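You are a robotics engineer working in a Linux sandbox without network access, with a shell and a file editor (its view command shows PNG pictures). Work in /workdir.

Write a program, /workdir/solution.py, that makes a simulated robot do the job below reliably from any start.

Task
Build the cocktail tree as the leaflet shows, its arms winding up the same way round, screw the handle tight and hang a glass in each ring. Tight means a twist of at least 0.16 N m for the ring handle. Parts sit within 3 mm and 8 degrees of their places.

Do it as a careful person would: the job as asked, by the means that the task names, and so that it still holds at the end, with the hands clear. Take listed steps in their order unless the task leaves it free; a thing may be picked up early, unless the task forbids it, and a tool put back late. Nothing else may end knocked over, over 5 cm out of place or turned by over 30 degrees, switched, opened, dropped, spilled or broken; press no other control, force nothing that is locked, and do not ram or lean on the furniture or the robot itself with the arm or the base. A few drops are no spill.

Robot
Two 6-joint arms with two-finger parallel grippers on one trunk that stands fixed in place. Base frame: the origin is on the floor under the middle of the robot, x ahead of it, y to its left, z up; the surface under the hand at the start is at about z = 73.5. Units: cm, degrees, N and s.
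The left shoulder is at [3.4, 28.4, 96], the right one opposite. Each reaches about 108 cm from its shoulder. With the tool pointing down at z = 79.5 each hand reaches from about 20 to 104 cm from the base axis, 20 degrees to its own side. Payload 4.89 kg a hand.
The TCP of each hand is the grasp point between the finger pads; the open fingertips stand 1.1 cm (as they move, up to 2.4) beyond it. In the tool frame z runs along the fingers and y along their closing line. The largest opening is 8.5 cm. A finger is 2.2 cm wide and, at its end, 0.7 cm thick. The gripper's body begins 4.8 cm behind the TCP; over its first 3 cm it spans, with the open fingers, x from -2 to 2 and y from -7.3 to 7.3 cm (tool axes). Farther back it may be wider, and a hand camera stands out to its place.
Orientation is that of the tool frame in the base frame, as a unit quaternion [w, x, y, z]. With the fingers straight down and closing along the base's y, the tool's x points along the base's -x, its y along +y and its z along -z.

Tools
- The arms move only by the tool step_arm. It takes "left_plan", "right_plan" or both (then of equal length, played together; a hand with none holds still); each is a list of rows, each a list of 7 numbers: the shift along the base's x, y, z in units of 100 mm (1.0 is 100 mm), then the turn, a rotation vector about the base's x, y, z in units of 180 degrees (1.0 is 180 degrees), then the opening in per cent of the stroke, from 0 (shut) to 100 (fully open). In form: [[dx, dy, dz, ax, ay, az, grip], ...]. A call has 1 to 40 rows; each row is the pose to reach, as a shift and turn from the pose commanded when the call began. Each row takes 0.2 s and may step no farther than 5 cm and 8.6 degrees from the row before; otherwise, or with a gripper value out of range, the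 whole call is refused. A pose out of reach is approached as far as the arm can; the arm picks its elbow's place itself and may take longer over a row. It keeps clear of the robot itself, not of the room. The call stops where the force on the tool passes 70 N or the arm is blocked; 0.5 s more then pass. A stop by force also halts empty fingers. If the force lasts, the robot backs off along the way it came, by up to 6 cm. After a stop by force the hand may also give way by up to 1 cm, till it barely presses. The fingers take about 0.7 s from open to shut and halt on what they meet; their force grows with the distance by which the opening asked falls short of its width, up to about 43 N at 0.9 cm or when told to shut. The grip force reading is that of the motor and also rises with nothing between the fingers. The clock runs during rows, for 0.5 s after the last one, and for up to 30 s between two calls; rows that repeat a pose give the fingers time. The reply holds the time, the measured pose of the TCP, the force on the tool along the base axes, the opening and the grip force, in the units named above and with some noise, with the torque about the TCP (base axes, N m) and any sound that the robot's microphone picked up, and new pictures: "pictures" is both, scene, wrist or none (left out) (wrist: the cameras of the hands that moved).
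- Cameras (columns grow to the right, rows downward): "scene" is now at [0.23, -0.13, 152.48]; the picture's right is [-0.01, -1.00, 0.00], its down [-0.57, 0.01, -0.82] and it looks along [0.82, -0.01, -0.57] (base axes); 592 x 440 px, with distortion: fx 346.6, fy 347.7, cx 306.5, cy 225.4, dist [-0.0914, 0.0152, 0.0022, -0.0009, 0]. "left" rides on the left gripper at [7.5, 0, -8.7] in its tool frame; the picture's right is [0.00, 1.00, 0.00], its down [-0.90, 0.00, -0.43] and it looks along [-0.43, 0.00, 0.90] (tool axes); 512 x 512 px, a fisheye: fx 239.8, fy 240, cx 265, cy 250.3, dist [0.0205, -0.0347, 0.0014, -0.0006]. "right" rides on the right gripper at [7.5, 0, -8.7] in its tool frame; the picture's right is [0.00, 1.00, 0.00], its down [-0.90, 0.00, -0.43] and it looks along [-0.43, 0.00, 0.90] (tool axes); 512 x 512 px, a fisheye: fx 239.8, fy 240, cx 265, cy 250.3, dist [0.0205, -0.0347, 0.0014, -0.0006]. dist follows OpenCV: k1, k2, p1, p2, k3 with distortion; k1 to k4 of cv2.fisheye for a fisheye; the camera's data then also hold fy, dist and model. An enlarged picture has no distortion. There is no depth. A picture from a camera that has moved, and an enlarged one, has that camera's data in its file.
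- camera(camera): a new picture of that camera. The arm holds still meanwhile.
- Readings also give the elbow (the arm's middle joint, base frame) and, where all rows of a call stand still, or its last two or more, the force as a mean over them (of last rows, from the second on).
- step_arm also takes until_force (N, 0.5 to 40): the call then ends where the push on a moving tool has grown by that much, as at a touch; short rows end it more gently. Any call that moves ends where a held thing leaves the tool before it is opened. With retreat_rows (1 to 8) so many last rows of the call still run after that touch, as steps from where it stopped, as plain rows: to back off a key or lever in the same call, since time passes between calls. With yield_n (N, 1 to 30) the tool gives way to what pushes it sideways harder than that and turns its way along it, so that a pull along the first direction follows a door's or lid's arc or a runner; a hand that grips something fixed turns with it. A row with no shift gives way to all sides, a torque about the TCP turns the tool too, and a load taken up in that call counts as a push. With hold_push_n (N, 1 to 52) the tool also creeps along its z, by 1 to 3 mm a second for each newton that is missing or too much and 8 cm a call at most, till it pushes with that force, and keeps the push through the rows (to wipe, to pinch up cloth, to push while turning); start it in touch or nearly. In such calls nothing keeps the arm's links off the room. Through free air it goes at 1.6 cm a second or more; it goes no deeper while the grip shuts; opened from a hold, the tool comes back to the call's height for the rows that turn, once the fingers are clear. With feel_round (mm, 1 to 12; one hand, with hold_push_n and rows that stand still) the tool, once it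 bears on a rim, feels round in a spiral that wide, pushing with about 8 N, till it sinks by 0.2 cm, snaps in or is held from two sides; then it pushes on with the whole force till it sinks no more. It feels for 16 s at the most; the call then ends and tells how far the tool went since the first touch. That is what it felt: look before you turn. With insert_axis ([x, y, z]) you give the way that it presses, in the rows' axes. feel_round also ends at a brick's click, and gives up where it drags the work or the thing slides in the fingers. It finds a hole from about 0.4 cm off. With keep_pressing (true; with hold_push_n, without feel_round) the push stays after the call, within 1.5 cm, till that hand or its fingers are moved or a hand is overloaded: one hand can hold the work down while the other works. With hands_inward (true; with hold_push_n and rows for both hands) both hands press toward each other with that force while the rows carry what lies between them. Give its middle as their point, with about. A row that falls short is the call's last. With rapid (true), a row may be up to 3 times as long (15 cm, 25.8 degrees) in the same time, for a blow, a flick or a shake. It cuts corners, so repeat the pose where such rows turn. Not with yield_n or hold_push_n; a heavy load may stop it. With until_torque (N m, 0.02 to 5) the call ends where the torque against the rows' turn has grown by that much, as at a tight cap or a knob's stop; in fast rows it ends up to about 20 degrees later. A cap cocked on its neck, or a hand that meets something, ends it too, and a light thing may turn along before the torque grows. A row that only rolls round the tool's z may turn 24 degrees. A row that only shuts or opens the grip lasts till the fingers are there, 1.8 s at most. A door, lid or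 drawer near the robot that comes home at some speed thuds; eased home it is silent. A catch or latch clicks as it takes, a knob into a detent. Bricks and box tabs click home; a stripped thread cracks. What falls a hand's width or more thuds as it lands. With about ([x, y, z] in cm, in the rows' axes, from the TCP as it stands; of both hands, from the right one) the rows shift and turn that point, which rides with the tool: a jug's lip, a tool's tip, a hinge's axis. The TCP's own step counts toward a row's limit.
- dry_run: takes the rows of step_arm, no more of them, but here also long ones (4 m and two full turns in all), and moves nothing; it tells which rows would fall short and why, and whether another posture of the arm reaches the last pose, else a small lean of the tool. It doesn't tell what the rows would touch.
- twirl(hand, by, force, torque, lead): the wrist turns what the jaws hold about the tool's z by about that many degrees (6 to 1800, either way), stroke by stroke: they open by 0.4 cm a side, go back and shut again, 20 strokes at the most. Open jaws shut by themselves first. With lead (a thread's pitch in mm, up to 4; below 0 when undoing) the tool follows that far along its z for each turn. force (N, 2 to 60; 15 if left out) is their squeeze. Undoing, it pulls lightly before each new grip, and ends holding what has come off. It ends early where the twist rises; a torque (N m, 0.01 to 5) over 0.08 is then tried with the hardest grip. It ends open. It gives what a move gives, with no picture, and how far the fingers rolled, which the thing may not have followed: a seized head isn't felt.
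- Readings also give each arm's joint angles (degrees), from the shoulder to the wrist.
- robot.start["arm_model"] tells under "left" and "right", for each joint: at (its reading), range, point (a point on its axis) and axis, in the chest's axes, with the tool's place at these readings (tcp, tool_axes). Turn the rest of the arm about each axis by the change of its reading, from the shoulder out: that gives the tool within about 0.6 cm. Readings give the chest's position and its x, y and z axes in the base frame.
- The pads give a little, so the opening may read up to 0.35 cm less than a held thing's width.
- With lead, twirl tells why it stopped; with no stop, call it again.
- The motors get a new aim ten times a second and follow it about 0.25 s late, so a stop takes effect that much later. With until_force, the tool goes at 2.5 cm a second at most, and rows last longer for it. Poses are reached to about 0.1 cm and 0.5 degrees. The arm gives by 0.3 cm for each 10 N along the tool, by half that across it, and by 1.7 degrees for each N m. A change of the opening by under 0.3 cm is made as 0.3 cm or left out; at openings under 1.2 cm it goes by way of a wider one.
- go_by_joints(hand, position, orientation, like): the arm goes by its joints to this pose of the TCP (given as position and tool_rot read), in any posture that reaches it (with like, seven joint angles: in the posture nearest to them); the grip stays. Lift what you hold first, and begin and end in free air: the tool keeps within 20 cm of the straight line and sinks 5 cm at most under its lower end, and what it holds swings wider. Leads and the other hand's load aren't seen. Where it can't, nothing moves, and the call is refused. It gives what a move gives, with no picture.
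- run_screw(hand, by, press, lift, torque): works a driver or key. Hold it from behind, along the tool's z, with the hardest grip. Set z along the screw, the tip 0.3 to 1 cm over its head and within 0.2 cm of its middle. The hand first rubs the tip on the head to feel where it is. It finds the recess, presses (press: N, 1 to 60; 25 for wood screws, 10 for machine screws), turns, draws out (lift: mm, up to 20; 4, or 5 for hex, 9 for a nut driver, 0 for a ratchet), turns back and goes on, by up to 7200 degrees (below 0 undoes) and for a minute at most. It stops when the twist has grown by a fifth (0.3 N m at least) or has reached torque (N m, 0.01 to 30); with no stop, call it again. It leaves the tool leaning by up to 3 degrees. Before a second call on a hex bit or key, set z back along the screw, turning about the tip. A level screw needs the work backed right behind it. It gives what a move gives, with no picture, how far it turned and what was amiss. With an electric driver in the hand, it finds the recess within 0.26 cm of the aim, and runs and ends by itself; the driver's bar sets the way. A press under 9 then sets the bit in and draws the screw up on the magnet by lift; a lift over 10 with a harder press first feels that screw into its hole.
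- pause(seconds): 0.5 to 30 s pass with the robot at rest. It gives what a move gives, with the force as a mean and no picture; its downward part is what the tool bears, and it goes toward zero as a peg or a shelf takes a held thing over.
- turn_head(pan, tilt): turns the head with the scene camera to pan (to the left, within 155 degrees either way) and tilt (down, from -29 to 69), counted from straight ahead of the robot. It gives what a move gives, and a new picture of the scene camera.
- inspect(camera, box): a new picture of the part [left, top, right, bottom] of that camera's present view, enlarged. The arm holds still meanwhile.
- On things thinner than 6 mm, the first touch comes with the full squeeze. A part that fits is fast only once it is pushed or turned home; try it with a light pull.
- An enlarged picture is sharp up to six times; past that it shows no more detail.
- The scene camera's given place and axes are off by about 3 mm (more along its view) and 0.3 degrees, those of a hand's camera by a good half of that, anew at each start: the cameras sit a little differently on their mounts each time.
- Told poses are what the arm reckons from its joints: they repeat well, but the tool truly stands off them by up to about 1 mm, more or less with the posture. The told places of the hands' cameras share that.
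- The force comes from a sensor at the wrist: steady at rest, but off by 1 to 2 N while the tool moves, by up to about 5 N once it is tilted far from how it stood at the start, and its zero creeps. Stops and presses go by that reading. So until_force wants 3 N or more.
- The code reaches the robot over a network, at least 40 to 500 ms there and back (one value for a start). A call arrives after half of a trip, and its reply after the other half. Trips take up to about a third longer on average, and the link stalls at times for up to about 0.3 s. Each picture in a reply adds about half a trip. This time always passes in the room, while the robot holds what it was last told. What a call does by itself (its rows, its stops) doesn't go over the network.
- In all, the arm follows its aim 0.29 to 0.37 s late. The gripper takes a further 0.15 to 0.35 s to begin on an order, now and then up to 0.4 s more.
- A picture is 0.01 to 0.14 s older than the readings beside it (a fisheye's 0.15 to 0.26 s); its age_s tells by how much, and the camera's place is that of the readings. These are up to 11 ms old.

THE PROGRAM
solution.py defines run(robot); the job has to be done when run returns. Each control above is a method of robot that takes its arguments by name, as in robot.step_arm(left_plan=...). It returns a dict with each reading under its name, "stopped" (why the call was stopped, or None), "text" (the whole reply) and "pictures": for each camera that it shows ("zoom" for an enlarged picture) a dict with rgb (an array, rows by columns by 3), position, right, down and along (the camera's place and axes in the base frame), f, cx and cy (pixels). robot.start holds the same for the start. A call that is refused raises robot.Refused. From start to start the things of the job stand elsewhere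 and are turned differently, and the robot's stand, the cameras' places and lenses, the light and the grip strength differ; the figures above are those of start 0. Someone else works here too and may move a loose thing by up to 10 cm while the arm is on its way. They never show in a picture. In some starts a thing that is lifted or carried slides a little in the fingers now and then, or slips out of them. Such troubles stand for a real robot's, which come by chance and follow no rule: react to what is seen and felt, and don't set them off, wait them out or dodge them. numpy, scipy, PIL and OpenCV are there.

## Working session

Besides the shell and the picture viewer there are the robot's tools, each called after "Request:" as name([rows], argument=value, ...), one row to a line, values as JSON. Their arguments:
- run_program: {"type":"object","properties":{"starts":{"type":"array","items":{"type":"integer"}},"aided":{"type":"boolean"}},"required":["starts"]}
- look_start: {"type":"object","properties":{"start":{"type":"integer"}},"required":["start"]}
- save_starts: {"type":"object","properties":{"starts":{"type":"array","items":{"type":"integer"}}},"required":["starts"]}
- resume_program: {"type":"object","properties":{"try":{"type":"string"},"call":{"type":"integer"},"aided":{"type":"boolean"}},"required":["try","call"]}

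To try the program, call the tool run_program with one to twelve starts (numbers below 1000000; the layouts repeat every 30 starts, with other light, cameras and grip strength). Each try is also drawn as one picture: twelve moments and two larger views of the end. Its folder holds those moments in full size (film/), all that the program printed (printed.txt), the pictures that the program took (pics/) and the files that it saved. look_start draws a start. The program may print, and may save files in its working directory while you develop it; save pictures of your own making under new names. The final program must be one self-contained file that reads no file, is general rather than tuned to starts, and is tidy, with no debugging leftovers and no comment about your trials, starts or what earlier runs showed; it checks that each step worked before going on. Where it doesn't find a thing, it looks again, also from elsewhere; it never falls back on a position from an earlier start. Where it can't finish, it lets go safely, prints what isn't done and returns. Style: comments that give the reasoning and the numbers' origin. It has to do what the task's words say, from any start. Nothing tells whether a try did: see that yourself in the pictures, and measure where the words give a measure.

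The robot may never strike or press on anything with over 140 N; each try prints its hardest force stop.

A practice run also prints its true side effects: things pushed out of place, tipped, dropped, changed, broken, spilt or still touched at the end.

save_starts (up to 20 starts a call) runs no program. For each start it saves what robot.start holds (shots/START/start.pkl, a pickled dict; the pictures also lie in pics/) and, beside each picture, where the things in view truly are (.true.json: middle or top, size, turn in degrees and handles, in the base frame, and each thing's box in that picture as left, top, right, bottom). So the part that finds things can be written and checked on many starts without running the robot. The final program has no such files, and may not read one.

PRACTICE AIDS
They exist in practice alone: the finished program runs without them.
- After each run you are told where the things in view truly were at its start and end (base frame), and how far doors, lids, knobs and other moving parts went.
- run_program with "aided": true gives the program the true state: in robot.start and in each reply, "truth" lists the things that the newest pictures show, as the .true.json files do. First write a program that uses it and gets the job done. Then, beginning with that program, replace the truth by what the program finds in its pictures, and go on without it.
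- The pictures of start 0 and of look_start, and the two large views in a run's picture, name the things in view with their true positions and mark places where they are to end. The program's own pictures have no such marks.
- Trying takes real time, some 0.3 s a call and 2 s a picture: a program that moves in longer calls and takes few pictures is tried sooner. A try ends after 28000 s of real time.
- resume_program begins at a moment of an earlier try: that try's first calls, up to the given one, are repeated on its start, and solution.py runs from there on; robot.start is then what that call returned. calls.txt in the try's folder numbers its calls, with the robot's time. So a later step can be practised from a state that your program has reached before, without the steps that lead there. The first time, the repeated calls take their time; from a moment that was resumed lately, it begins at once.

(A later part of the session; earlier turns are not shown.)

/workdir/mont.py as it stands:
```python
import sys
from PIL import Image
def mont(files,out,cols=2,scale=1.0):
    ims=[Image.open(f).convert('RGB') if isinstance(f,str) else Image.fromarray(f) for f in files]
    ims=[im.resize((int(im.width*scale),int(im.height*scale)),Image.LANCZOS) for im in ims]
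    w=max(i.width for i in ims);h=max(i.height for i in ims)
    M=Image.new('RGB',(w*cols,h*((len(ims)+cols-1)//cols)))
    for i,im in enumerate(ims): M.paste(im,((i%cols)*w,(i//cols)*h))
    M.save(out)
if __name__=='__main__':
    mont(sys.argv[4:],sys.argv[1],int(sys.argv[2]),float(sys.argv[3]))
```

Request:
run_program(starts=[1,2,3,4,5,6,7,8])

```text
start 1: the program ran to its end; ended at 4 s after 5 calls; force stops 0; side effects: none; picture: runs/005_start1/film.png
truly, at the start (base frame, cm): long sleeve middle [90.3, -4.5, 78.1], turned -90.0 degrees; ring arm middle [90.8, 27.2, 75.4], turned 90.0 degrees; cordial glass middle [90.8, -18.0, 79.4], turned -90.0 degrees; short spacer middle [82.8, -4.0, 74.9], turned -90.0 degrees; ring arm middle [81.8, 27.2, 75.4], turned 90.0 degrees; cordial glass middle [90.8, -28.0, 79.4], turned -90.0 degrees; short spacer middle [75.8, -4.0, 74.9], turned -90.0 degrees; ring arm middle [72.8, 27.2, 75.4], turned 90.0 degrees; cordial glass middle [81.3, -18.5, 79.4], turned -90.0 degrees; short spacer middle [75.8, -10.5, 74.9], turned -90.0 degrees; ring arm middle [87.8, 42.2, 75.4], turned 90.0 degrees; cordial glass middle [81.3, -28.5, 79.4], turned -90.0 degrees; short spacer middle [82.8, -10.5, 74.9], turned -90.0 degrees; ring arm middle [78.8, 42.2, 75.4], turned 90.0 degrees; cordial glass middle [72.3, -23.0, 79.4], turned -90.0 degrees; top collar middle [90.3, -11.0, 74.8], turned -90.0 degrees
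truly, at the end (base frame, cm): long sleeve middle [90.3, -4.5, 78.1], turned -90.0 degrees; ring arm middle [90.8, 27.2, 75.4], turned 90.0 degrees; cordial glass middle [90.8, -18.0, 79.4], turned -90.0 degrees; short spacer middle [82.8, -4.0, 74.9], turned -90.0 degrees; ring arm middle [81.8, 27.2, 75.4], turned 90.0 degrees; cordial glass middle [90.8, -28.0, 79.4], turned -90.0 degrees; short spacer middle [75.8, -4.0, 74.9], turned -90.0 degrees; ring arm middle [72.8, 27.2, 75.4], turned 90.0 degrees; cordial glass middle [81.3, -18.5, 79.4], turned -90.0 degrees; short spacer middle [75.8, -10.5, 74.9], turned -90.0 degrees; ring arm middle [87.8, 42.2, 75.4], turned 90.0 degrees; cordial glass middle [81.3, -28.5, 79.4], turned -90.0 degrees; short spacer middle [82.8, -10.5, 74.9], turned -90.0 degrees; ring arm middle [78.8, 42.2, 75.4], turned 90.0 degrees; cordial glass middle [72.3, -23.0, 79.4], turned -90.0 degrees; top collar middle [90.3, -11.0, 74.8], turned -90.0 degrees

start 2: the program ran to its end; ended at 7 s after 5 calls; force stops 0; side effects: none; picture: runs/005_start2/film.png
truly, at the start (base frame, cm): long sleeve middle [90.3, -4.5, 78.1], turned -90.0 degrees; ring arm middle [90.8, 27.2, 75.4], turned 90.0 degrees; cordial glass middle [90.8, -18.0, 79.4], turned -90.0 degrees; short spacer middle [82.8, -4.0, 74.9], turned -90.0 degrees; ring arm middle [81.8, 27.2, 75.4], turned 90.0 degrees; cordial glass middle [90.8, -28.0, 79.4], turned -90.0 degrees; short spacer middle [75.8, -4.0, 74.9], turned -90.0 degrees; ring arm middle [72.8, 27.2, 75.4], turned 90.0 degrees; cordial glass middle [81.3, -18.5, 79.4], turned -90.0 degrees; short spacer middle [75.8, -10.5, 74.9], turned -90.0 degrees; ring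 arm middle [87.8, 42.2, 75.4], turned 90.0 degrees; cordial glass middle [81.3, -28.5, 79.4], turned -90.0 degrees; short spacer middle [82.8, -10.5, 74.9], turned -90.0 degrees; ring arm middle [78.8, 42.2, 75.4], turned 90.0 degrees; cordial glass middle [72.3, -23.0, 79.4], turned -90.0 degrees; top collar middle [90.3, -11.0, 74.8], turned -90.0 degrees
truly, at the end (base frame, cm): long sleeve middle [90.3, -4.5, 78.1], turned -90.0 degrees; ring arm middle [90.8, 27.2, 75.4], turned 90.0 degrees; cordial glass middle [90.8, -18.0, 79.4], turned -90.0 degrees; short spacer middle [82.8, -4.0, 74.9], turned -90.0 degrees; ring arm middle [81.8, 27.2, 75.4], turned 90.0 degrees; cordial glass middle [90.8, -28.0, 79.4], turned -90.0 degrees; short spacer middle [75.8, -4.0, 74.9], turned -90.0 degrees; ring arm middle [72.8, 27.2, 75.4], turned 90.0 degrees; cordial glass middle [81.3, -18.5, 79.4], turned -90.0 degrees; short spacer middle [75.8, -10.5, 74.9], turned -90.0 degrees; ring arm middle [87.8, 42.2, 75.4], turned 90.0 degrees; cordial glass middle [81.3, -28.5, 79.4], turned -90.0 degrees; short spacer middle [82.8, -10.5, 74.9], turned -90.0 degrees; ring arm middle [78.8, 42.2, 75.4], turned 90.0 degrees; cordial glass middle [72.3, -23.0, 79.4], turned -90.0 degrees; top collar middle [90.3, -11.0, 74.8], turned -90.0 degrees

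start 3: the program ran to its end; ended at 5 s after 5 calls; force stops 0; side effects: none; picture: runs/005_start3/film.png
truly, at the start (base frame, cm): long sleeve middle [90.3, -4.5, 78.1], turned -90.0 degrees; ring arm middle [90.8, 27.2, 75.4], turned 90.0 degrees; cordial glass middle [90.8, -18.0, 79.4], turned -90.0 degrees; short spacer middle [82.8, -4.0, 74.9], turned -90.0 degrees; ring arm middle [81.8, 27.2, 75.4], turned 90.0 degrees; cordial glass middle [90.8, -28.0, 79.4], turned -90.0 degrees; short spacer middle [75.8, -4.0, 74.9], turned -90.0 degrees; ring arm middle [72.8, 27.2, 75.4], turned 90.0 degrees; cordial glass middle [81.3, -18.5, 79.4], turned -90.0 degrees; short spacer middle [75.8, -10.5, 74.9], turned -90.0 degrees; ring arm middle [87.8, 42.2, 75.4], turned 90.0 degrees; cordial glass middle [81.3, -28.5, 79.4], turned -90.0 degrees; short spacer middle [82.8, -10.5, 74.9], turned -90.0 degrees; ring arm middle [78.8, 42.2, 75.4], turned 90.0 degrees; cordial glass middle [72.3, -23.0, 79.4], turned -90.0 degrees; top collar middle [90.3, -11.0, 74.8], turned -90.0 degrees
truly, at the end (base frame, cm): long sleeve middle [90.3, -4.5, 78.1], turned -90.0 degrees; ring arm middle [90.8, 27.2, 75.4], turned 90.0 degrees; cordial glass middle [90.8, -18.0, 79.4], turned -90.0 degrees; short spacer middle [82.8, -4.0, 74.9], turned -90.0 degrees; ring arm middle [81.8, 27.2, 75.4], turned 90.0 degrees; cordial glass middle [90.8, -28.0, 79.4], turned -90.0 degrees; short spacer middle [75.8, -4.0, 74.9], turned -90.0 degrees; ring arm middle [72.8, 27.2, 75.4], turned 90.0 degrees; cordial glass middle [81.3, -18.5, 79.4], turned -90.0 degrees; short spacer middle [75.8, -10.5, 74.9], turned -90.0 degrees; ring arm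 middle [87.8, 42.2, 75.4], turned 90.0 degrees; cordial glass middle [81.3, -28.5, 79.4], turned -90.0 degrees; short spacer middle [82.8, -10.5, 74.9], turned -90.0 degrees; ring arm middle [78.8, 42.2, 75.4], turned 90.0 degrees; cordial glass middle [72.3, -23.0, 79.4], turned -90.0 degrees; top collar middle [90.3, -11.0, 74.8], turned -90.0 degrees

start 4: the program ran to its end; ended at 7 s after 5 calls; force stops 0; side effects: none; picture: runs/005_start4/film.png
truly, at the start (base frame, cm): long sleeve middle [90.3, -4.5, 78.1], turned -90.0 degrees; ring arm middle [90.8, 27.2, 75.4], turned 90.0 degrees; cordial glass middle [90.8, -18.0, 79.4], turned -90.0 degrees; short spacer middle [82.8, -4.0, 74.9], turned -90.0 degrees; ring arm middle [81.8, 27.2, 75.4], turned 90.0 degrees; cordial glass middle [90.8, -28.0, 79.4], turned -90.0 degrees; short spacer middle [75.8, -4.0, 74.9], turned -90.0 degrees; ring arm middle [72.8, 27.2, 75.4], turned 90.0 degrees; cordial glass middle [81.3, -18.5, 79.4], turned -90.0 degrees; short spacer middle [75.8, -10.5, 74.9], turned -90.0 degrees; ring arm middle [87.8, 42.2, 75.4], turned 90.0 degrees; cordial glass middle [81.3, -28.5, 79.4], turned -90.0 degrees; short spacer middle [82.8, -10.5, 74.9], turned -90.0 degrees; ring arm middle [78.8, 42.2, 75.4], turned 90.0 degrees; cordial glass middle [72.3, -23.0, 79.4], turned -90.0 degrees; top collar middle [90.3, -11.0, 74.8], turned -90.0 degrees
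truly, at the end (base frame, cm): long sleeve middle [90.3, -4.5, 78.1], turned -90.0 degrees; ring arm middle [90.8, 27.2, 75.4], turned 90.0 degrees; cordial glass middle [90.8, -18.0, 79.4], turned -90.0 degrees; short spacer middle [82.8, -4.0, 74.9], turned -90.0 degrees; ring arm middle [81.8, 27.2, 75.4], turned 90.0 degrees; cordial glass middle [90.8, -28.0, 79.4], turned -90.0 degrees; short spacer middle [75.8, -4.0, 74.9], turned -90.0 degrees; ring arm middle [72.8, 27.2, 75.4], turned 90.0 degrees; cordial glass middle [81.3, -18.5, 79.4], turned -90.0 degrees; short spacer middle [75.8, -10.5, 74.9], turned -90.0 degrees; ring arm middle [87.8, 42.2, 75.4], turned 90.0 degrees; cordial glass middle [81.3, -28.5, 79.4], turned -90.0 degrees; short spacer middle [82.8, -10.5, 74.9], turned -90.0 degrees; ring arm middle [78.8, 42.2, 75.4], turned 90.0 degrees; cordial glass middle [72.3, -23.0, 79.4], turned -90.0 degrees; top collar middle [90.3, -11.0, 74.8], turned -90.0 degrees

start 5: the program ran to its end; ended at 6 s after 5 calls; force stops 0; side effects: none; picture: runs/005_start5/film.png
truly, at the start (base frame, cm): long sleeve middle [90.3, -4.5, 78.1], turned -90.0 degrees; ring arm middle [90.8, 27.2, 75.4], turned 90.0 degrees; cordial glass middle [90.8, -18.0, 79.4], turned -90.0 degrees; short spacer middle [82.8, -4.0, 74.9], turned -90.0 degrees; ring arm middle [81.8, 27.2, 75.4], turned 90.0 degrees; cordial glass middle [90.8, -28.0, 79.4], turned -90.0 degrees; short spacer middle [75.8, -4.0, 74.9], turned -90.0 degrees; ring arm middle [72.8, 27.2, 75.4], turned 90.0 degrees; cordial glass middle [81.3, -18.5, 79.4], turned -90.0 degrees; short spacer middle [75.8, -10.5, 74.9], turned -90.0 degrees; ring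 arm middle [87.8, 42.2, 75.4], turned 90.0 degrees; cordial glass middle [81.3, -28.5, 79.4], turned -90.0 degrees; short spacer middle [82.8, -10.5, 74.9], turned -90.0 degrees; ring arm middle [78.8, 42.2, 75.4], turned 90.0 degrees; cordial glass middle [72.3, -23.0, 79.4], turned -90.0 degrees; top collar middle [90.3, -11.0, 74.8], turned -90.0 degrees
truly, at the end (base frame, cm): long sleeve middle [90.3, -4.5, 78.1], turned -90.0 degrees; ring arm middle [90.8, 27.2, 75.4], turned 90.0 degrees; cordial glass middle [90.8, -18.0, 79.4], turned -90.0 degrees; short spacer middle [82.8, -4.0, 74.9], turned -90.0 degrees; ring arm middle [81.8, 27.2, 75.4], turned 90.0 degrees; cordial glass middle [90.8, -28.0, 79.4], turned -90.0 degrees; short spacer middle [75.8, -4.0, 74.9], turned -90.0 degrees; ring arm middle [72.8, 27.2, 75.4], turned 90.0 degrees; cordial glass middle [81.3, -18.5, 79.4], turned -90.0 degrees; short spacer middle [75.8, -10.5, 74.9], turned -90.0 degrees; ring arm middle [87.8, 42.2, 75.4], turned 90.0 degrees; cordial glass middle [81.3, -28.5, 79.4], turned -90.0 degrees; short spacer middle [82.8, -10.5, 74.9], turned -90.0 degrees; ring arm middle [78.8, 42.2, 75.4], turned 90.0 degrees; cordial glass middle [72.3, -23.0, 79.4], turned -90.0 degrees; top collar middle [90.3, -11.0, 74.8], turned -90.0 degrees

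start 6: the program ran to its end; ended at 5 s after 5 calls; force stops 0; side effects: none; picture: runs/005_start6/film.png
truly, at the start (base frame, cm): long sleeve middle [90.3, -4.5, 78.1], turned -90.0 degrees; ring arm middle [90.8, 27.2, 75.4], turned 90.0 degrees; cordial glass middle [90.8, -18.0, 79.4], turned -90.0 degrees; short spacer middle [82.8, -4.0, 74.9], turned -90.0 degrees; ring arm middle [81.8, 27.2, 75.4], turned 90.0 degrees; cordial glass middle [90.8, -28.0, 79.4], turned -90.0 degrees; short spacer middle [75.8, -4.0, 74.9], turned -90.0 degrees; ring arm middle [72.8, 27.2, 75.4], turned 90.0 degrees; cordial glass middle [81.3, -18.5, 79.4], turned -90.0 degrees; short spacer middle [75.8, -10.5, 74.9], turned -90.0 degrees; ring arm middle [87.8, 42.2, 75.4], turned 90.0 degrees; cordial glass middle [81.3, -28.5, 79.4], turned -90.0 degrees; short spacer middle [82.8, -10.5, 74.9], turned -90.0 degrees; ring arm middle [78.8, 42.2, 75.4], turned 90.0 degrees; cordial glass middle [72.3, -23.0, 79.4], turned -90.0 degrees; top collar middle [90.3, -11.0, 74.8], turned -90.0 degrees
truly, at the end (base frame, cm): long sleeve middle [90.3, -4.5, 78.1], turned -90.0 degrees; ring arm middle [90.8, 27.2, 75.4], turned 90.0 degrees; cordial glass middle [90.8, -18.0, 79.4], turned -90.0 degrees; short spacer middle [82.8, -4.0, 74.9], turned -90.0 degrees; ring arm middle [81.8, 27.2, 75.4], turned 90.0 degrees; cordial glass middle [90.8, -28.0, 79.4], turned -90.0 degrees; short spacer middle [75.8, -4.0, 74.9], turned -90.0 degrees; ring arm middle [72.8, 27.2, 75.4], turned 90.0 degrees; cordial glass middle [81.3, -18.5, 79.4], turned -90.0 degrees; short spacer middle [75.8, -10.5, 74.9], turned -90.0 degrees; ring arm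 middle [87.8, 42.2, 75.4], turned 90.0 degrees; cordial glass middle [81.3, -28.5, 79.4], turned -90.0 degrees; short spacer middle [82.8, -10.5, 74.9], turned -90.0 degrees; ring arm middle [78.8, 42.2, 75.4], turned 90.0 degrees; cordial glass middle [72.3, -23.0, 79.4], turned -90.0 degrees; top collar middle [90.3, -11.0, 74.8], turned -90.0 degrees

start 7: the program ran to its end; ended at 5 s after 5 calls; force stops 0; side effects: none; picture: runs/005_start7/film.png
truly, at the start (base frame, cm): long sleeve middle [90.3, -4.5, 78.1], turned -90.0 degrees; ring arm middle [90.8, 27.2, 75.4], turned 90.0 degrees; cordial glass middle [90.8, -18.0, 79.4], turned -90.0 degrees; short spacer middle [82.8, -4.0, 74.9], turned -90.0 degrees; ring arm middle [81.8, 27.2, 75.4], turned 90.0 degrees; cordial glass middle [90.8, -28.0, 79.4], turned -90.0 degrees; short spacer middle [75.8, -4.0, 74.9], turned -90.0 degrees; ring arm middle [72.8, 27.2, 75.4], turned 90.0 degrees; cordial glass middle [81.3, -18.5, 79.4], turned -90.0 degrees; short spacer middle [75.8, -10.5, 74.9], turned -90.0 degrees; ring arm middle [87.8, 42.2, 75.4], turned 90.0 degrees; cordial glass middle [81.3, -28.5, 79.4], turned -90.0 degrees; short spacer middle [82.8, -10.5, 74.9], turned -90.0 degrees; ring arm middle [78.8, 42.2, 75.4], turned 90.0 degrees; cordial glass middle [72.3, -23.0, 79.4], turned -90.0 degrees; top collar middle [90.3, -11.0, 74.8], turned -90.0 degrees
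truly, at the end (base frame, cm): long sleeve middle [90.3, -4.5, 78.1], turned -90.0 degrees; ring arm middle [90.8, 27.2, 75.4], turned 90.0 degrees; cordial glass middle [90.8, -18.0, 79.4], turned -90.0 degrees; short spacer middle [82.8, -4.0, 74.9], turned -90.0 degrees; ring arm middle [81.8, 27.2, 75.4], turned 90.0 degrees; cordial glass middle [90.8, -28.0, 79.4], turned -90.0 degrees; short spacer middle [75.8, -4.0, 74.9], turned -90.0 degrees; ring arm middle [72.8, 27.2, 75.4], turned 90.0 degrees; cordial glass middle [81.3, -18.5, 79.4], turned -90.0 degrees; short spacer middle [75.8, -10.5, 74.9], turned -90.0 degrees; ring arm middle [87.8, 42.2, 75.4], turned 90.0 degrees; cordial glass middle [81.3, -28.5, 79.4], turned -90.0 degrees; short spacer middle [82.8, -10.5, 74.9], turned -90.0 degrees; ring arm middle [78.8, 42.2, 75.4], turned 90.0 degrees; cordial glass middle [72.3, -23.0, 79.4], turned -90.0 degrees; top collar middle [90.3, -11.0, 74.8], turned -90.0 degrees

start 8: the program ran to its end; ended at 8 s after 5 calls; force stops 0; side effects: none; picture: runs/005_start8/film.png
truly, at the start (base frame, cm): long sleeve middle [90.3, -4.5, 78.1], turned -90.0 degrees; ring arm middle [90.8, 27.2, 75.4], turned 90.0 degrees; cordial glass middle [90.8, -18.0, 79.4], turned -90.0 degrees; short spacer middle [82.8, -4.0, 74.9], turned -90.0 degrees; ring arm middle [81.8, 27.2, 75.4], turned 90.0 degrees; cordial glass middle [90.8, -28.0, 79.4], turned -90.0 degrees; short spacer middle [75.8, -4.0, 74.9], turned -90.0 degrees; ring arm middle [72.8, 27.2, 75.4], turned 90.0 degrees; cordial glass middle [81.3, -18.5, 79.4], turned -90.0 degrees; short spacer middle [75.8, -10.5, 74.9], turned -90.0 degrees; ring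 arm middle [87.8, 42.2, 75.4], turned 90.0 degrees; cordial glass middle [81.3, -28.5, 79.4], turned -90.0 degrees; short spacer middle [82.8, -10.5, 74.9], turned -90.0 degrees; ring arm middle [78.8, 42.2, 75.4], turned 90.0 degrees; cordial glass middle [72.3, -23.0, 79.4], turned -90.0 degrees; top collar middle [90.3, -11.0, 74.8], turned -90.0 degrees
truly, at the end (base frame, cm): long sleeve middle [90.3, -4.5, 78.1], turned -90.0 degrees; ring arm middle [90.8, 27.2, 75.4], turned 90.0 degrees; cordial glass middle [90.8, -18.0, 79.4], turned -90.0 degrees; short spacer middle [82.8, -4.0, 74.9], turned -90.0 degrees; ring arm middle [81.8, 27.2, 75.4], turned 90.0 degrees; cordial glass middle [90.8, -28.0, 79.4], turned -90.0 degrees; short spacer middle [75.8, -4.0, 74.9], turned -90.0 degrees; ring arm middle [72.8, 27.2, 75.4], turned 90.0 degrees; cordial glass middle [81.3, -18.5, 79.4], turned -90.0 degrees; short spacer middle [75.8, -10.5, 74.9], turned -90.0 degrees; ring arm middle [87.8, 42.2, 75.4], turned 90.0 degrees; cordial glass middle [81.3, -28.5, 79.4], turned -90.0 degrees; short spacer middle [82.8, -10.5, 74.9], turned -90.0 degrees; ring arm middle [78.8, 42.2, 75.4], turned 90.0 degrees; cordial glass middle [72.3, -23.0, 79.4], turned -90.0 degrees; top collar middle [90.3, -11.0, 74.8], turned -90.0 degrees
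```

```bash
cd /workdir; python3 mont.py tmp/a.png 3 1.0 runs/005_start[1-8]/pics/003_zoom.png;  python3 mont.py tmp/b.png 4 0.8 runs/005_start[1-8]/pics/004_zoom.png runs/005_start[1-8]/pics/005_zoom.png
```

```text
(no output)
```

View /workdir/tmp/a.png

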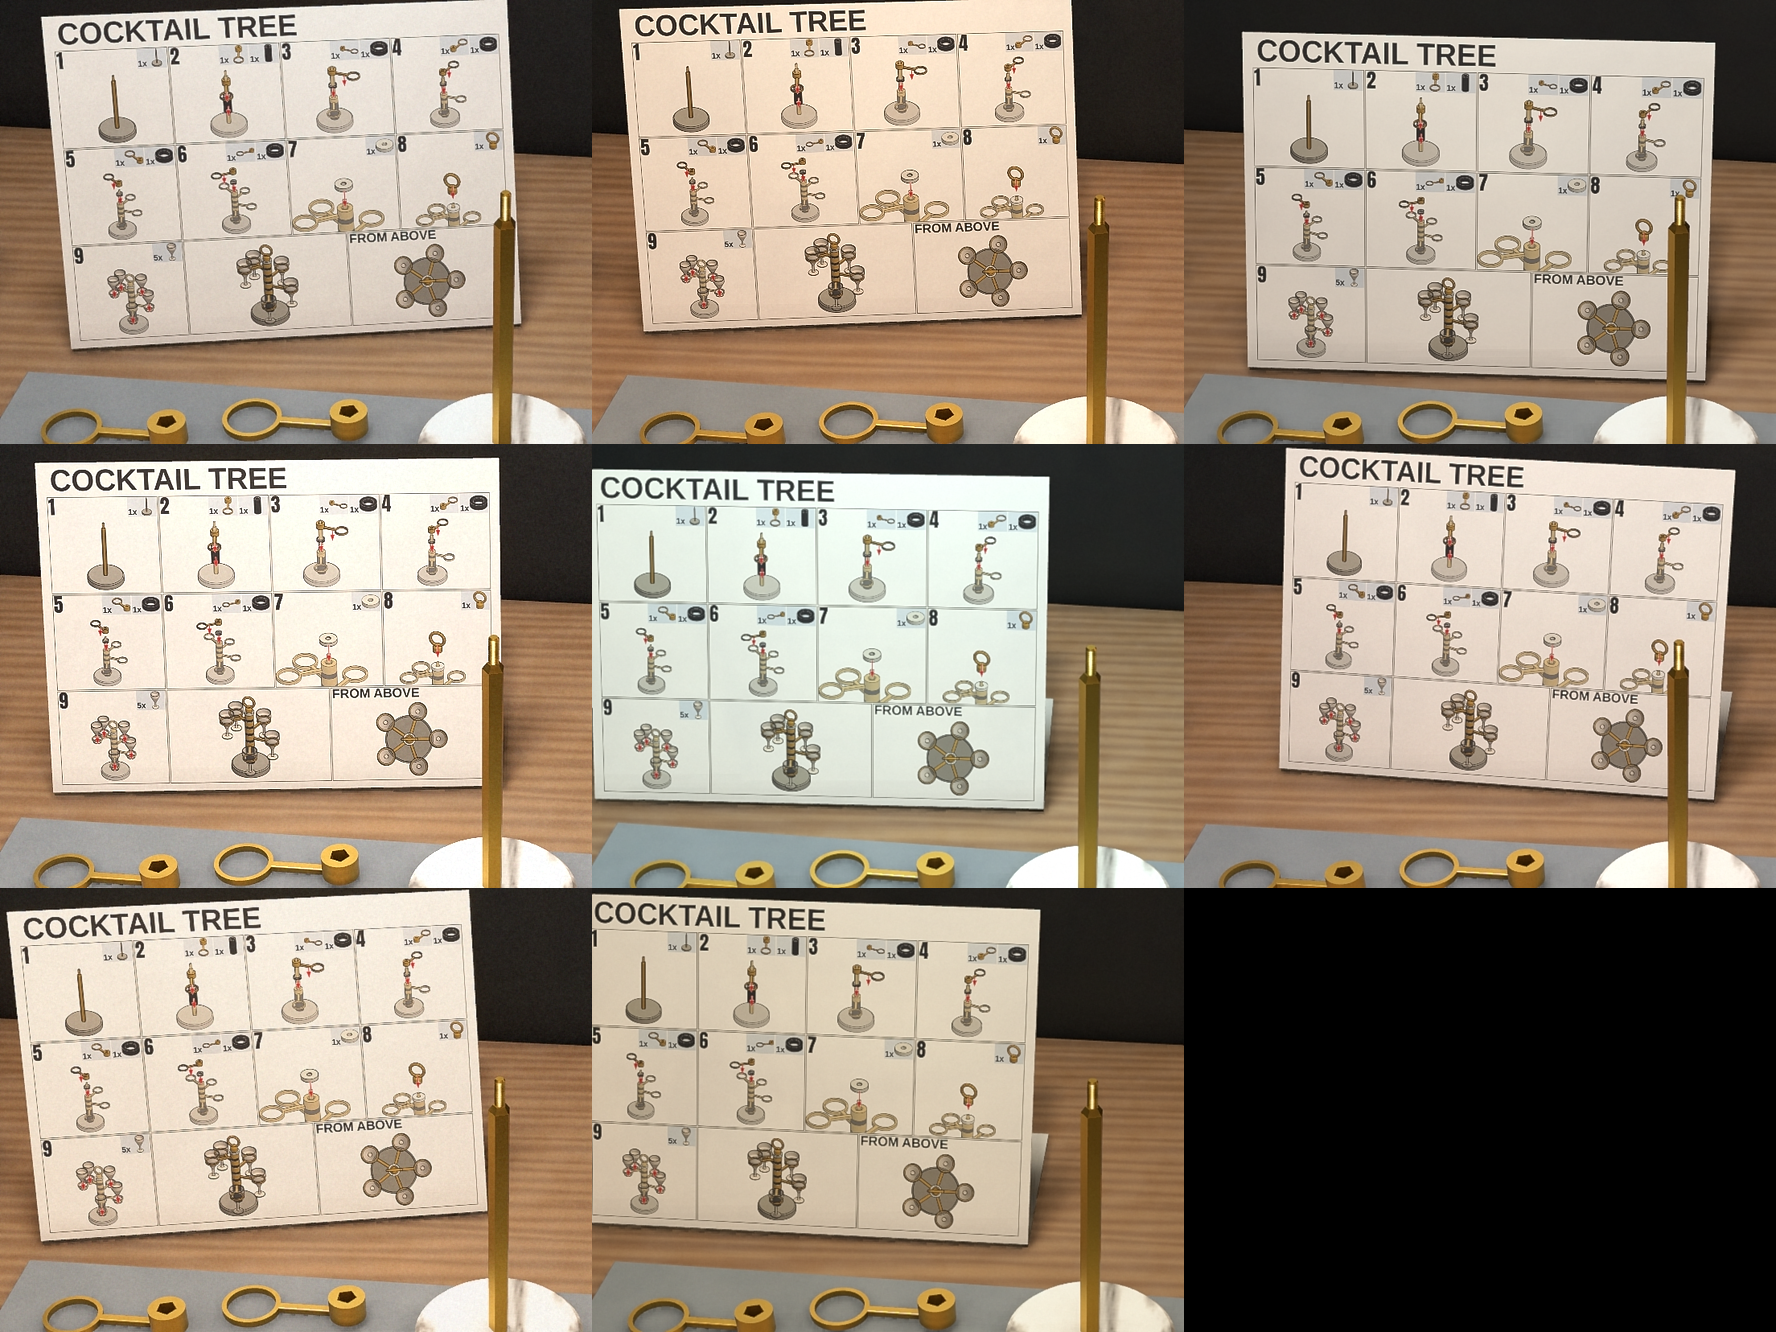

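View /workdir/tmp/b.png

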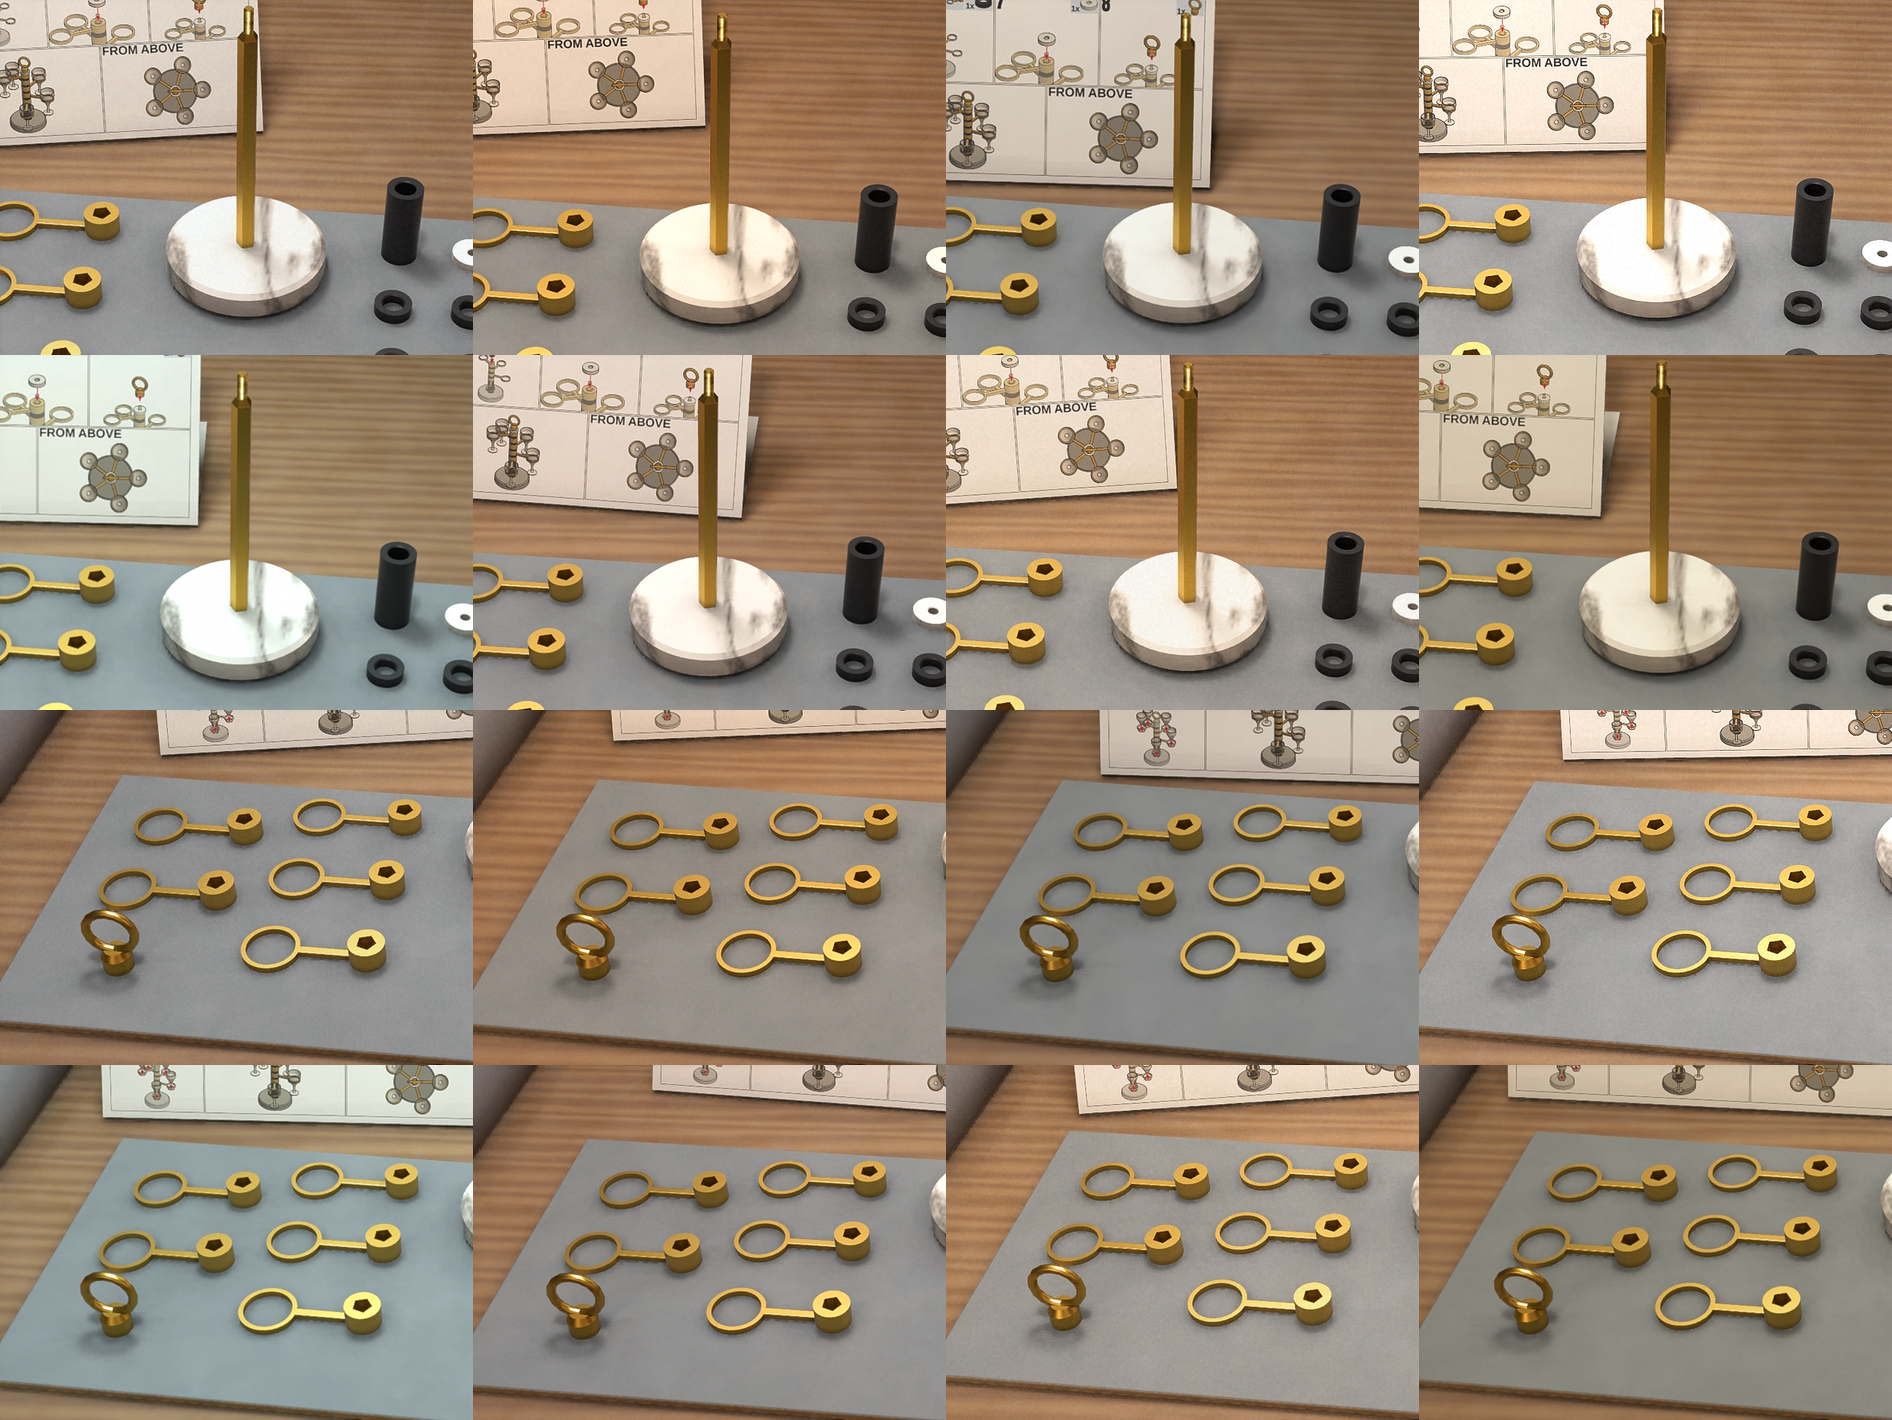

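```bash
cd /workdir; cat > lib_dev.py <<'EOF'
import numpy as np, cv2, pickle
from scipy.spatial.transform import Rotation as Rot
def q2R(q): return Rot.from_quat([q[1],q[2],q[3],q[0]]).as_matrix()
def project(p, X):
    X=np.atleast_2d(X)-np.asarray(p['position'])
    c=np.stack([X@np.asarray(p['right']),X@np.asarray(p['down']),X@np.asarray(p['along'])],1)
    m=p.get('model'); d=p.get('dist'); fy=p.get('fy',p['f'])
    if m=='fisheye':
        r=np.hypot(c[:,0],c[:,1]); th=np.arctan2(r,c[:,2]); t2=th*th
        td=th*(1+d[0]*t2+d[1]*t2**2+d[2]*t2**3+d[3]*t2**4); s=td/np.maximum(r,1e-9)
        x,y=c[:,0]*s,c[:,1]*s
    else:
        x,y=c[:,0]/c[:,2],c[:,1]/c[:,2]
        if d is not None and m is not None:
            r2=x*x+y*y; k=1+d[0]*r2+d[1]*r2**2+d[4]*r2**3
            x,y=x*k+2*d[2]*x*y+d[3]*(r2+2*x*x), y*k+d[2]*(r2+2*y*y)+2*d[3]*x*y
    return np.stack([p['f']*x+p['cx'],fy*y+p['cy']],1)
def ray(p,u):
    u=np.atleast_2d(u).astype(float)
    x=(u[:,0]-p['cx'])/p['f'];y=(u[:,1]-p['cy'])/p.get('fy',p['f'])
    d=x[:,None]*np.asarray(p['right'])+y[:,None]*np.asarray(p['down'])+np.asarray(p['along'])
    return d/np.linalg.norm(d,axis=1,keepdims=True)
def onz(p,u,z):
    d=ray(p,u);o=np.asarray(p['position']);return o+d*((z-o[2])/d[:,2])[:,None]
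def load(f):
    import json
    from PIL import Image
    p=json.load(open(f+'.json'));p['rgb']=np.array(Image.open(f+'.png').convert('RGB'));return p
def att(az,tilt):
    a,t=np.radians([az,tilt])
    z=np.array([np.sin(t)*np.cos(a),np.sin(t)*np.sin(a),-np.cos(t)]);y=np.array([-np.sin(a),np.cos(a),0])
    return np.stack([np.cross(y,z),y,z],1)
CAMP=np.array([7.5,0,-8.7]);CAMA=np.array([-0.4312,0,0.9022])
class Dev:
    def __init__(s,robot):
        s.robot=robot;s.r=robot.start;s.grip={'left':100,'right':100};s.cam={k:dict(v) for k,v in robot.start['pictures'].items()}
    def pose(s,h): return np.array(s.r[h+'_position']),q2R(s.r[h+'_tool_rot'])
    def go(s,h,p=None,R=None,grip=None,step=3.5,**kw):
        p0,R0=s.pose(h);p=p0 if p is None else np.array(p,float);R=R0 if R is None else R
        if grip is not None: s.grip[h]=grip
        rv=Rot.from_matrix(R@R0.T).as_rotvec();d=p-p0
        n=int(min(40,max(1,np.ceil(np.linalg.norm(d)/step),np.ceil(np.degrees(np.linalg.norm(rv))/8))))
        rows=[[*(d*(i+1)/n/10),*(rv*(i+1)/n/np.pi),s.grip[h]] for i in range(n)]
        s.r=s.robot.step_arm(**{h+'_plan':rows},**kw)
        q,Q=s.pose(h)
        print(h,'->',np.round(p,2),'err',np.round(q-p,2),np.round(np.degrees(Rot.from_matrix(Q@R.T).as_rotvec()),2),'F',s.r[h+'_wrist_force'],'w',s.r[h+'_width'],s.r['stopped'] or '',flush=True)
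        return s.r
    def camera(s,h):
        if h=='scene': return s.cam['scene']
        p,R=s.pose(h);c=dict(s.cam[h])
        c.update(position=p+R@CAMP,along=R@CAMA,right=R[:,1],down=np.cross(R@CAMA,R[:,1]));return c
    def zoom(s,h,X,rad):
        c=s.camera(h);u=project(c,X)[0];half=c['f']*rad/np.linalg.norm(np.array(X)-c['position'])
        k=0.75 if h=='scene' else 1
        try: z=s.robot.inspect(camera=h,box=[int(u[0]-half),int(u[1]-half*k),int(u[0]+half),int(u[1]+half*k)])
        except s.robot.Refused as e: print('refused',e);return
        return z['pictures']['zoom']
    def view(s,h,X,az,tilt,dist,rad=None):
        R=att(az,tilt);s.go(h,np.array(X)-R@CAMA*dist-R@CAMP,R)
        if rad: return s.zoom(h,X,rad)
EOF
cat > kin.py <<'EOF'
import numpy as np,pickle
from scipy.spatial.transform import Rotation as Rot
from lib_dev import att
M=pickle.load(open('shots/0/start.pkl','rb'))['arm_model']
J=[0,1,3,4,5,6]
def fk(h,q):
    m=M[h];R=np.eye(3);t=np.zeros(3);P=[];A=[]
    for j in J:
        a=R@np.array(m['axis'][j]);a/=np.linalg.norm(a);p=R@np.array(m['point'][j])+t;P.append(p);A.append(a)
        r=Rot.from_rotvec(a*np.radians(q[J.index(j)]-m['at'][j])).as_matrix();R=r@R;t=r@(t-p)+p
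    o=np.array([0,0,96.])
    return R@np.array(m['tcp'])+t+o,R@np.array(m['tool_axes']).T,np.array(P)+o,np.array(A)
def ik(h,p,R,q=None):
    q=np.array([M[h]['at'][j] for j in J]) if q is None else np.array(q,float)
    for i in range(200):
        x,Q,P,A=fk(h,q);e=np.r_[p-x,20*Rot.from_matrix(R@Q.T).as_rotvec()]
        if np.linalg.norm(e)<0.01: return q,True
        Jm=np.r_[np.cross(A,x-P).T,20*A.T];d=np.degrees(np.linalg.solve(Jm.T@Jm+np.eye(6)*1,Jm.T@e));q=q+d*min(1,10/np.abs(d).max());q[2]=max(q[2],2)
    return q,False
EOF
python3 - <<'EOF'
from lib_dev import *
from kin import *
p=load('runs/004_start0/pics/008_zoom')
s=1.3
def P(u,v,z): return np.round(onz(p,[(u-769)/s,v/s],z)[0],2)
print('spacer top',P(1392,466,75.4),'sleeve top',P(1417,275,81.9),'hub',P(903,297,76.4),P(867,408,76.4))
for z in (76.4,76.6,76.9): print(z,'base centre',P(1143,358,z),P(1010,360,z),P(1278,366,z))
for h,pp in (('left',(86.8,9.2)),('left',(85.8,9.2)),('left',(84.8,9.2)),('left',(83,11)),('right',(85.8,9.2))):
    for z in (85,95,100,103,105,107):
        q,ok=ik(h,np.array([*pp,z]),att(0,0));print(h,pp,z,ok,np.round(q))
EOF
```

```text
spacer top [83.96 -4.39 75.4 ] sleeve top [91.21 -4.88 81.9 ] hub [91.46 22.12 76.4 ] [82.47 22.12 76.4 ]
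76.4 base centre [88.75  8.7  76.4 ] [87.38 15.55 76.4 ] [89.35  1.69 76.4 ]
76.6 base centre [88.52  8.69 76.6 ] [87.15 15.51 76.6 ] [89.12  1.69 76.6 ]
76.9 base centre [88.17  8.66 76.9 ] [86.81 15.45 76.9 ] [88.77  1.69 76.9 ]
left (86.8, 9.2) 85 True [ 13.  62.  38. 100.  90.  13.]
left (86.8, 9.2) 95 True [13. 61. 26. 87. 90. 13.]
left (86.8, 9.2) 100 True [13. 64. 13. 76. 90. 13.]
left (86.8, 9.2) 103 False [13. 70.  2. 66. 90. 13.]
left (86.8, 9.2) 105 False [13. 71.  2. 61. 90. 13.]
left (86.8, 9.2) 107 False [13. 72.  2. 57. 90. 13.]
left (85.8, 9.2) 85 True [ 13.  60.  42. 102.  90.  13.]
left (85.8, 9.2) 95 True [13. 58. 31. 89. 90. 13.]
left (85.8, 9.2) 100 True [13. 59. 21. 80. 90. 13.]
left (85.8, 9.2) 103 True [13. 63.  9. 72. 90. 13.]
left (85.8, 9.2) 105 False [13. 68.  2. 65. 90. 13.]
left (85.8, 9.2) 107 False [13. 70.  2. 60. 90. 13.]
left (84.8, 9.2) 85 True [ 14.  58.  45. 103.  90.  14.]
left (84.8, 9.2) 95 True [14. 56. 35. 91. 90. 14.]
left (84.8, 9.2) 100 True [14. 56. 27. 83. 90. 14.]
left (84.8, 9.2) 103 True [14. 58. 19. 77. 90. 14.]
left (84.8, 9.2) 105 True [14. 61. 10. 71. 90. 14.]
left (84.8, 9.2) 107 False [14. 66.  2. 63. 90. 14.]
left (83, 11) 85 True [ 13.  54.  53. 107.  90.  13.]
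left (83, 11) 95 True [13. 51. 45. 95. 90. 13.]
left (83, 11) 100 True [13. 50. 38. 88. 90. 13.]
left (83, 11) 103 True [13. 51. 33. 84. 90. 13.]
left (83, 11) 105 True [13. 52. 28. 80. 90. 13.]
left (83, 11) 107 True [13. 53. 23. 76. 90. 13.]
right (85.8, 9.2) 85 False [24. 89.  2. 71. 90. 25.]
right (85.8, 9.2) 95 False [24. 87.  2. 55. 90. 25.]
right (85.8, 9.2) 100 False [  24.   98.    2. -343.   89.   25.]
right (85.8, 9.2) 103 False [  24.   87.    2. -674.   89.   24.]
right (85.8, 9.2) 105 False [  24.   93.    2. -696.   89.   25.]
right (85.8, 9.2) 107 False [  24.  112.    2. -731.   88.   25.]
```

```bash
cd /workdir; cat lib_dev.py > solution.py; cat >> solution.py <<'EOF'
def run(robot):
    D=Dev(robot)
    D.go('right',[50,-45,105],att(0,0))
    robot.turn_head(pan=6,tilt=38)
    D.cam['scene']=robot.camera(camera='scene')['pictures']['scene']
    tip=np.array([87.3,9.2,99])
    D.go('left',[60,25,110],att(-20,30))
    for az,tilt,dist in ((-20,35,24),(-70,35,24),(25,45,24),(-20,65,24),(-20,10,26)):
        D.go('left',D.pose('left')[0]*[1,1,0]+[0,0,108])
        z=D.view('left',tip,az,tilt,dist,3.5)
        print({k:v for k,v in z.items() if k!='rgb'})
        print(D.r['left_joint angles'])
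        if tilt in (35,): D.zoom('left',[87.3,9.2,77],10)
    D.go('left',[65,25,105])
    for az,tilt in ((0,-10),(-40,20)):
        D.view('left',[72.8,27.2,75.4],az,tilt,24,7)
        D.zoom('left',[72.8,22.5,75.4],3)
    for az,tilt in ((0,35),(-60,35),(0,-20)):
        D.view('left',[69.3,41.2,77.4],az,tilt,24,4.5)
    D.go('left',[50,45,105],att(0,0))
    for az,tilt in ((0,-10),(50,20)):
        D.view('right',[75.8,-4,75.4],az,tilt,24,3)
        D.zoom('right',[90.3,-11,75],4)
        D.zoom('right',[90.3,-4.5,78],5)
    for az,tilt in ((20,45),(0,-20)):
        D.view('right',[72.3,-23,80],az,tilt,26,6.5)
    D.go('right',[60,-10,100],att(90,35))
    D.zoom('scene',[60,-14,106],16)
    D.go('right',grip=0)
    D.zoom('scene',[60,-14,106],16)
    robot.camera(camera='right')
EOF
```

```text
(no output)
```

Request:
run_program(starts=[0])

```text
start 0: the program ran to its end; ended at 60 s after 52 calls; force stops 0; side effects: none; picture: runs/006_start0/film.png
truly, at the start (base frame, cm): long sleeve middle [90.3, -4.5, 78.1], turned -90.0 degrees; ring arm middle [90.8, 27.2, 75.4], turned 90.0 degrees; cordial glass middle [90.8, -18.0, 79.4], turned -90.0 degrees; short spacer middle [82.8, -4.0, 74.9], turned -90.0 degrees; ring arm middle [81.8, 27.2, 75.4], turned 90.0 degrees; cordial glass middle [90.8, -28.0, 79.4], turned -90.0 degrees; short spacer middle [75.8, -4.0, 74.9], turned -90.0 degrees; ring arm middle [72.8, 27.2, 75.4], turned 90.0 degrees; cordial glass middle [81.3, -18.5, 79.4], turned -90.0 degrees; short spacer middle [75.8, -10.5, 74.9], turned -90.0 degrees; ring arm middle [87.8, 42.2, 75.4], turned 90.0 degrees; cordial glass middle [81.3, -28.5, 79.4], turned -90.0 degrees; short spacer middle [82.8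, -10.5, 74.9], turned -90.0 degrees; ring arm middle [78.8, 42.2, 75.4], turned 90.0 degrees; cordial glass middle [72.3, -23.0, 79.4], turned -90.0 degrees; top collar middle [90.3, -11.0, 74.8], turned -90.0 degrees
truly, at the end (base frame, cm): long sleeve middle [90.3, -4.5, 78.1], turned -90.0 degrees; ring arm middle [90.8, 27.2, 75.4], turned 90.0 degrees; cordial glass middle [90.8, -18.0, 79.4], turned -90.0 degrees; short spacer middle [82.8, -4.0, 74.9], turned -90.0 degrees; ring arm middle [81.8, 27.2, 75.4], turned 90.0 degrees; cordial glass middle [90.8, -28.0, 79.4], turned -90.0 degrees; short spacer middle [75.8, -4.0, 74.9], turned -90.0 degrees; ring arm middle [72.8, 27.2, 75.4], turned 90.0 degrees; cordial glass middle [81.3, -18.5, 79.4], turned -90.0 degrees; short spacer middle [75.8, -10.5, 74.9], turned -90.0 degrees; ring arm middle [87.8, 42.2, 75.4], turned 90.0 degrees; cordial glass middle [81.3, -28.5, 79.4], turned -90.0 degrees; short spacer middle [82.8, -10.5, 74.9], turned -90.0 degrees; ring arm middle [78.8, 42.2, 75.4], turned 90.0 degrees; cordial glass middle [72.3, -23.0, 79.4], turned -90.0 degrees; top collar middle [90.3, -11.0, 74.8], turned -90.0 degrees
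6,  -0.38, 106.95]), 'right': array([-0.4232,  0.906 , -0.0021]), 'down': array([0.2974, 0.1411, 0.9442]), 'along': array([ 0.8558,  0.399 , -0.3292]), 'f': 1728.3, 'cx': 255.8, 'cy': 265.4, 'age_s': 0.202}
[28.0, 35.2, 0.0, 73.7, 140.2, 124.5, 43.2]
left -> [ 77.2    4.42 108.  ] err [-0.02  0.03 -0.05] [-0.07  0.51 -0.11] F [1.3, -1.3, 0.1] w 8.52 
left -> [ 75.14  13.63 101.89] err [-0.03  0.03  0.09] [ 0.12 -0.24  0.04] F [0.9, -3.2, 0.1] w 8.52 
{'position': array([64.8 , 17.54, 98.75]), 'right': array([0.3397, 0.9405, 0.0025]), 'down': array([-0.0121,  0.0017,  0.9999]), 'along': array([ 0.9404, -0.3397,  0.0119]), 'f': 1728.3, 'cx': 263.5, 'cy': 269.2, 'age_s': 0.188}
[8.6, 30.0, 0.0, 109.4, 204.2, 79.8, -5.0]
left -> [ 75.11  13.66 108.  ] err [ 0.12 -0.01 -0.06] [-0.08  0.27  0.19] F [2.0, -3.8, -0.4] w 8.52 
left -> [ 81.46  11.33 112.89] err [-0.08 -0.02  0.03] [-0.4 -0.3  0.2] F [0.0, -0.3, 0.2] w 8.52 
{'position': array([ 73.05,  14.42, 120.07]), 'right': array([ 0.3393,  0.9407, -0.0053]), 'down': array([ 0.7632, -0.272 ,  0.5862]), 'along': array([ 0.5499, -0.2029, -0.8101]), 'f': 1867.6, 'cx': 251.7, 'cy': 266.1, 'age_s': 0.198}
[12.2, 40.0, 0.0, 40.7, 90.9, 88.3, -7.5]
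left -> [ 65.  25. 105.] err [-0.03  0.01 -0.09] [ 0.07  0.34 -0.12] F [0.6, -0.3, 0.3] w 8.52 
left -> [72.24 27.2  88.65] err [ 0.02 -0.03  0.07] [ 0.23 -0.02 -0.02] F [-0.3, 0.0, -0.1] w 8.52 
left -> [67.36 31.77 86.6 ] err [-0.04  0.03  0.  ] [-0.32 -0.35 -0.04] F [0.2, -1.3, 0.1] w 8.52 
left -> [59.54 41.2  86.38] err [ 0.06  0.04 -0.03] [0.   0.45 0.  ] F [1.3, -1.4, 0.2] w 8.52 
left -> [64.42 49.66 86.38] err [-0.04 -0.06  0.1 ] [-0.21  0.05  0.05] F [-0.1, -1.9, -0.1] w 8.52 
left -> [71.05 41.2  90.55] err [ 0.03 -0.04 -0.06] [ 0.05  0.04 -0.36] F [0.0, 0.3, -0.9] w 8.52 
left -> [ 50.  45. 105.] err [ 0.11  0.02 -0.09] [-0.23  0.11  0.  ] F [0.2, 0.2, -0.2] w 8.52 
right -> [75.24 -4.   88.65] err [-0.   -0.09  0.13] [-0.01  0.1  -0.11] F [0.6, -0.3, 0.1] w 8.52 
right -> [71.23 -9.44 86.6 ] err [ 0.05  0.12 -0.08] [ 0.28 -0.21  0.11] F [0.1, -0.7, -0.5] w 8.52 
right -> [ 60.03 -27.47  87.81] err [-0.05 -0.04  0.05] [-0.09 -0.17  0.15] F [0.2, -1.6, -1.6] w 8.52 
right -> [ 73.86 -23.    95.14] err [ 0.05  0.05 -0.13] [-0.04  0.17 -0.23] F [0.2, -1.2, -0.4] w 8.52 
right -> [ 60. -10. 100.] err [0.01 0.   0.05] [-0.18 -0.52 -0.25] F [0.5, -0.7, -2.1] w 8.52 
right -> [ 60.01 -10.   100.05] err [-0.01 -0.01  0.  ] [-0.02  0.13  0.13] F [0.3, -1.6, -1.6] w 0.0
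```

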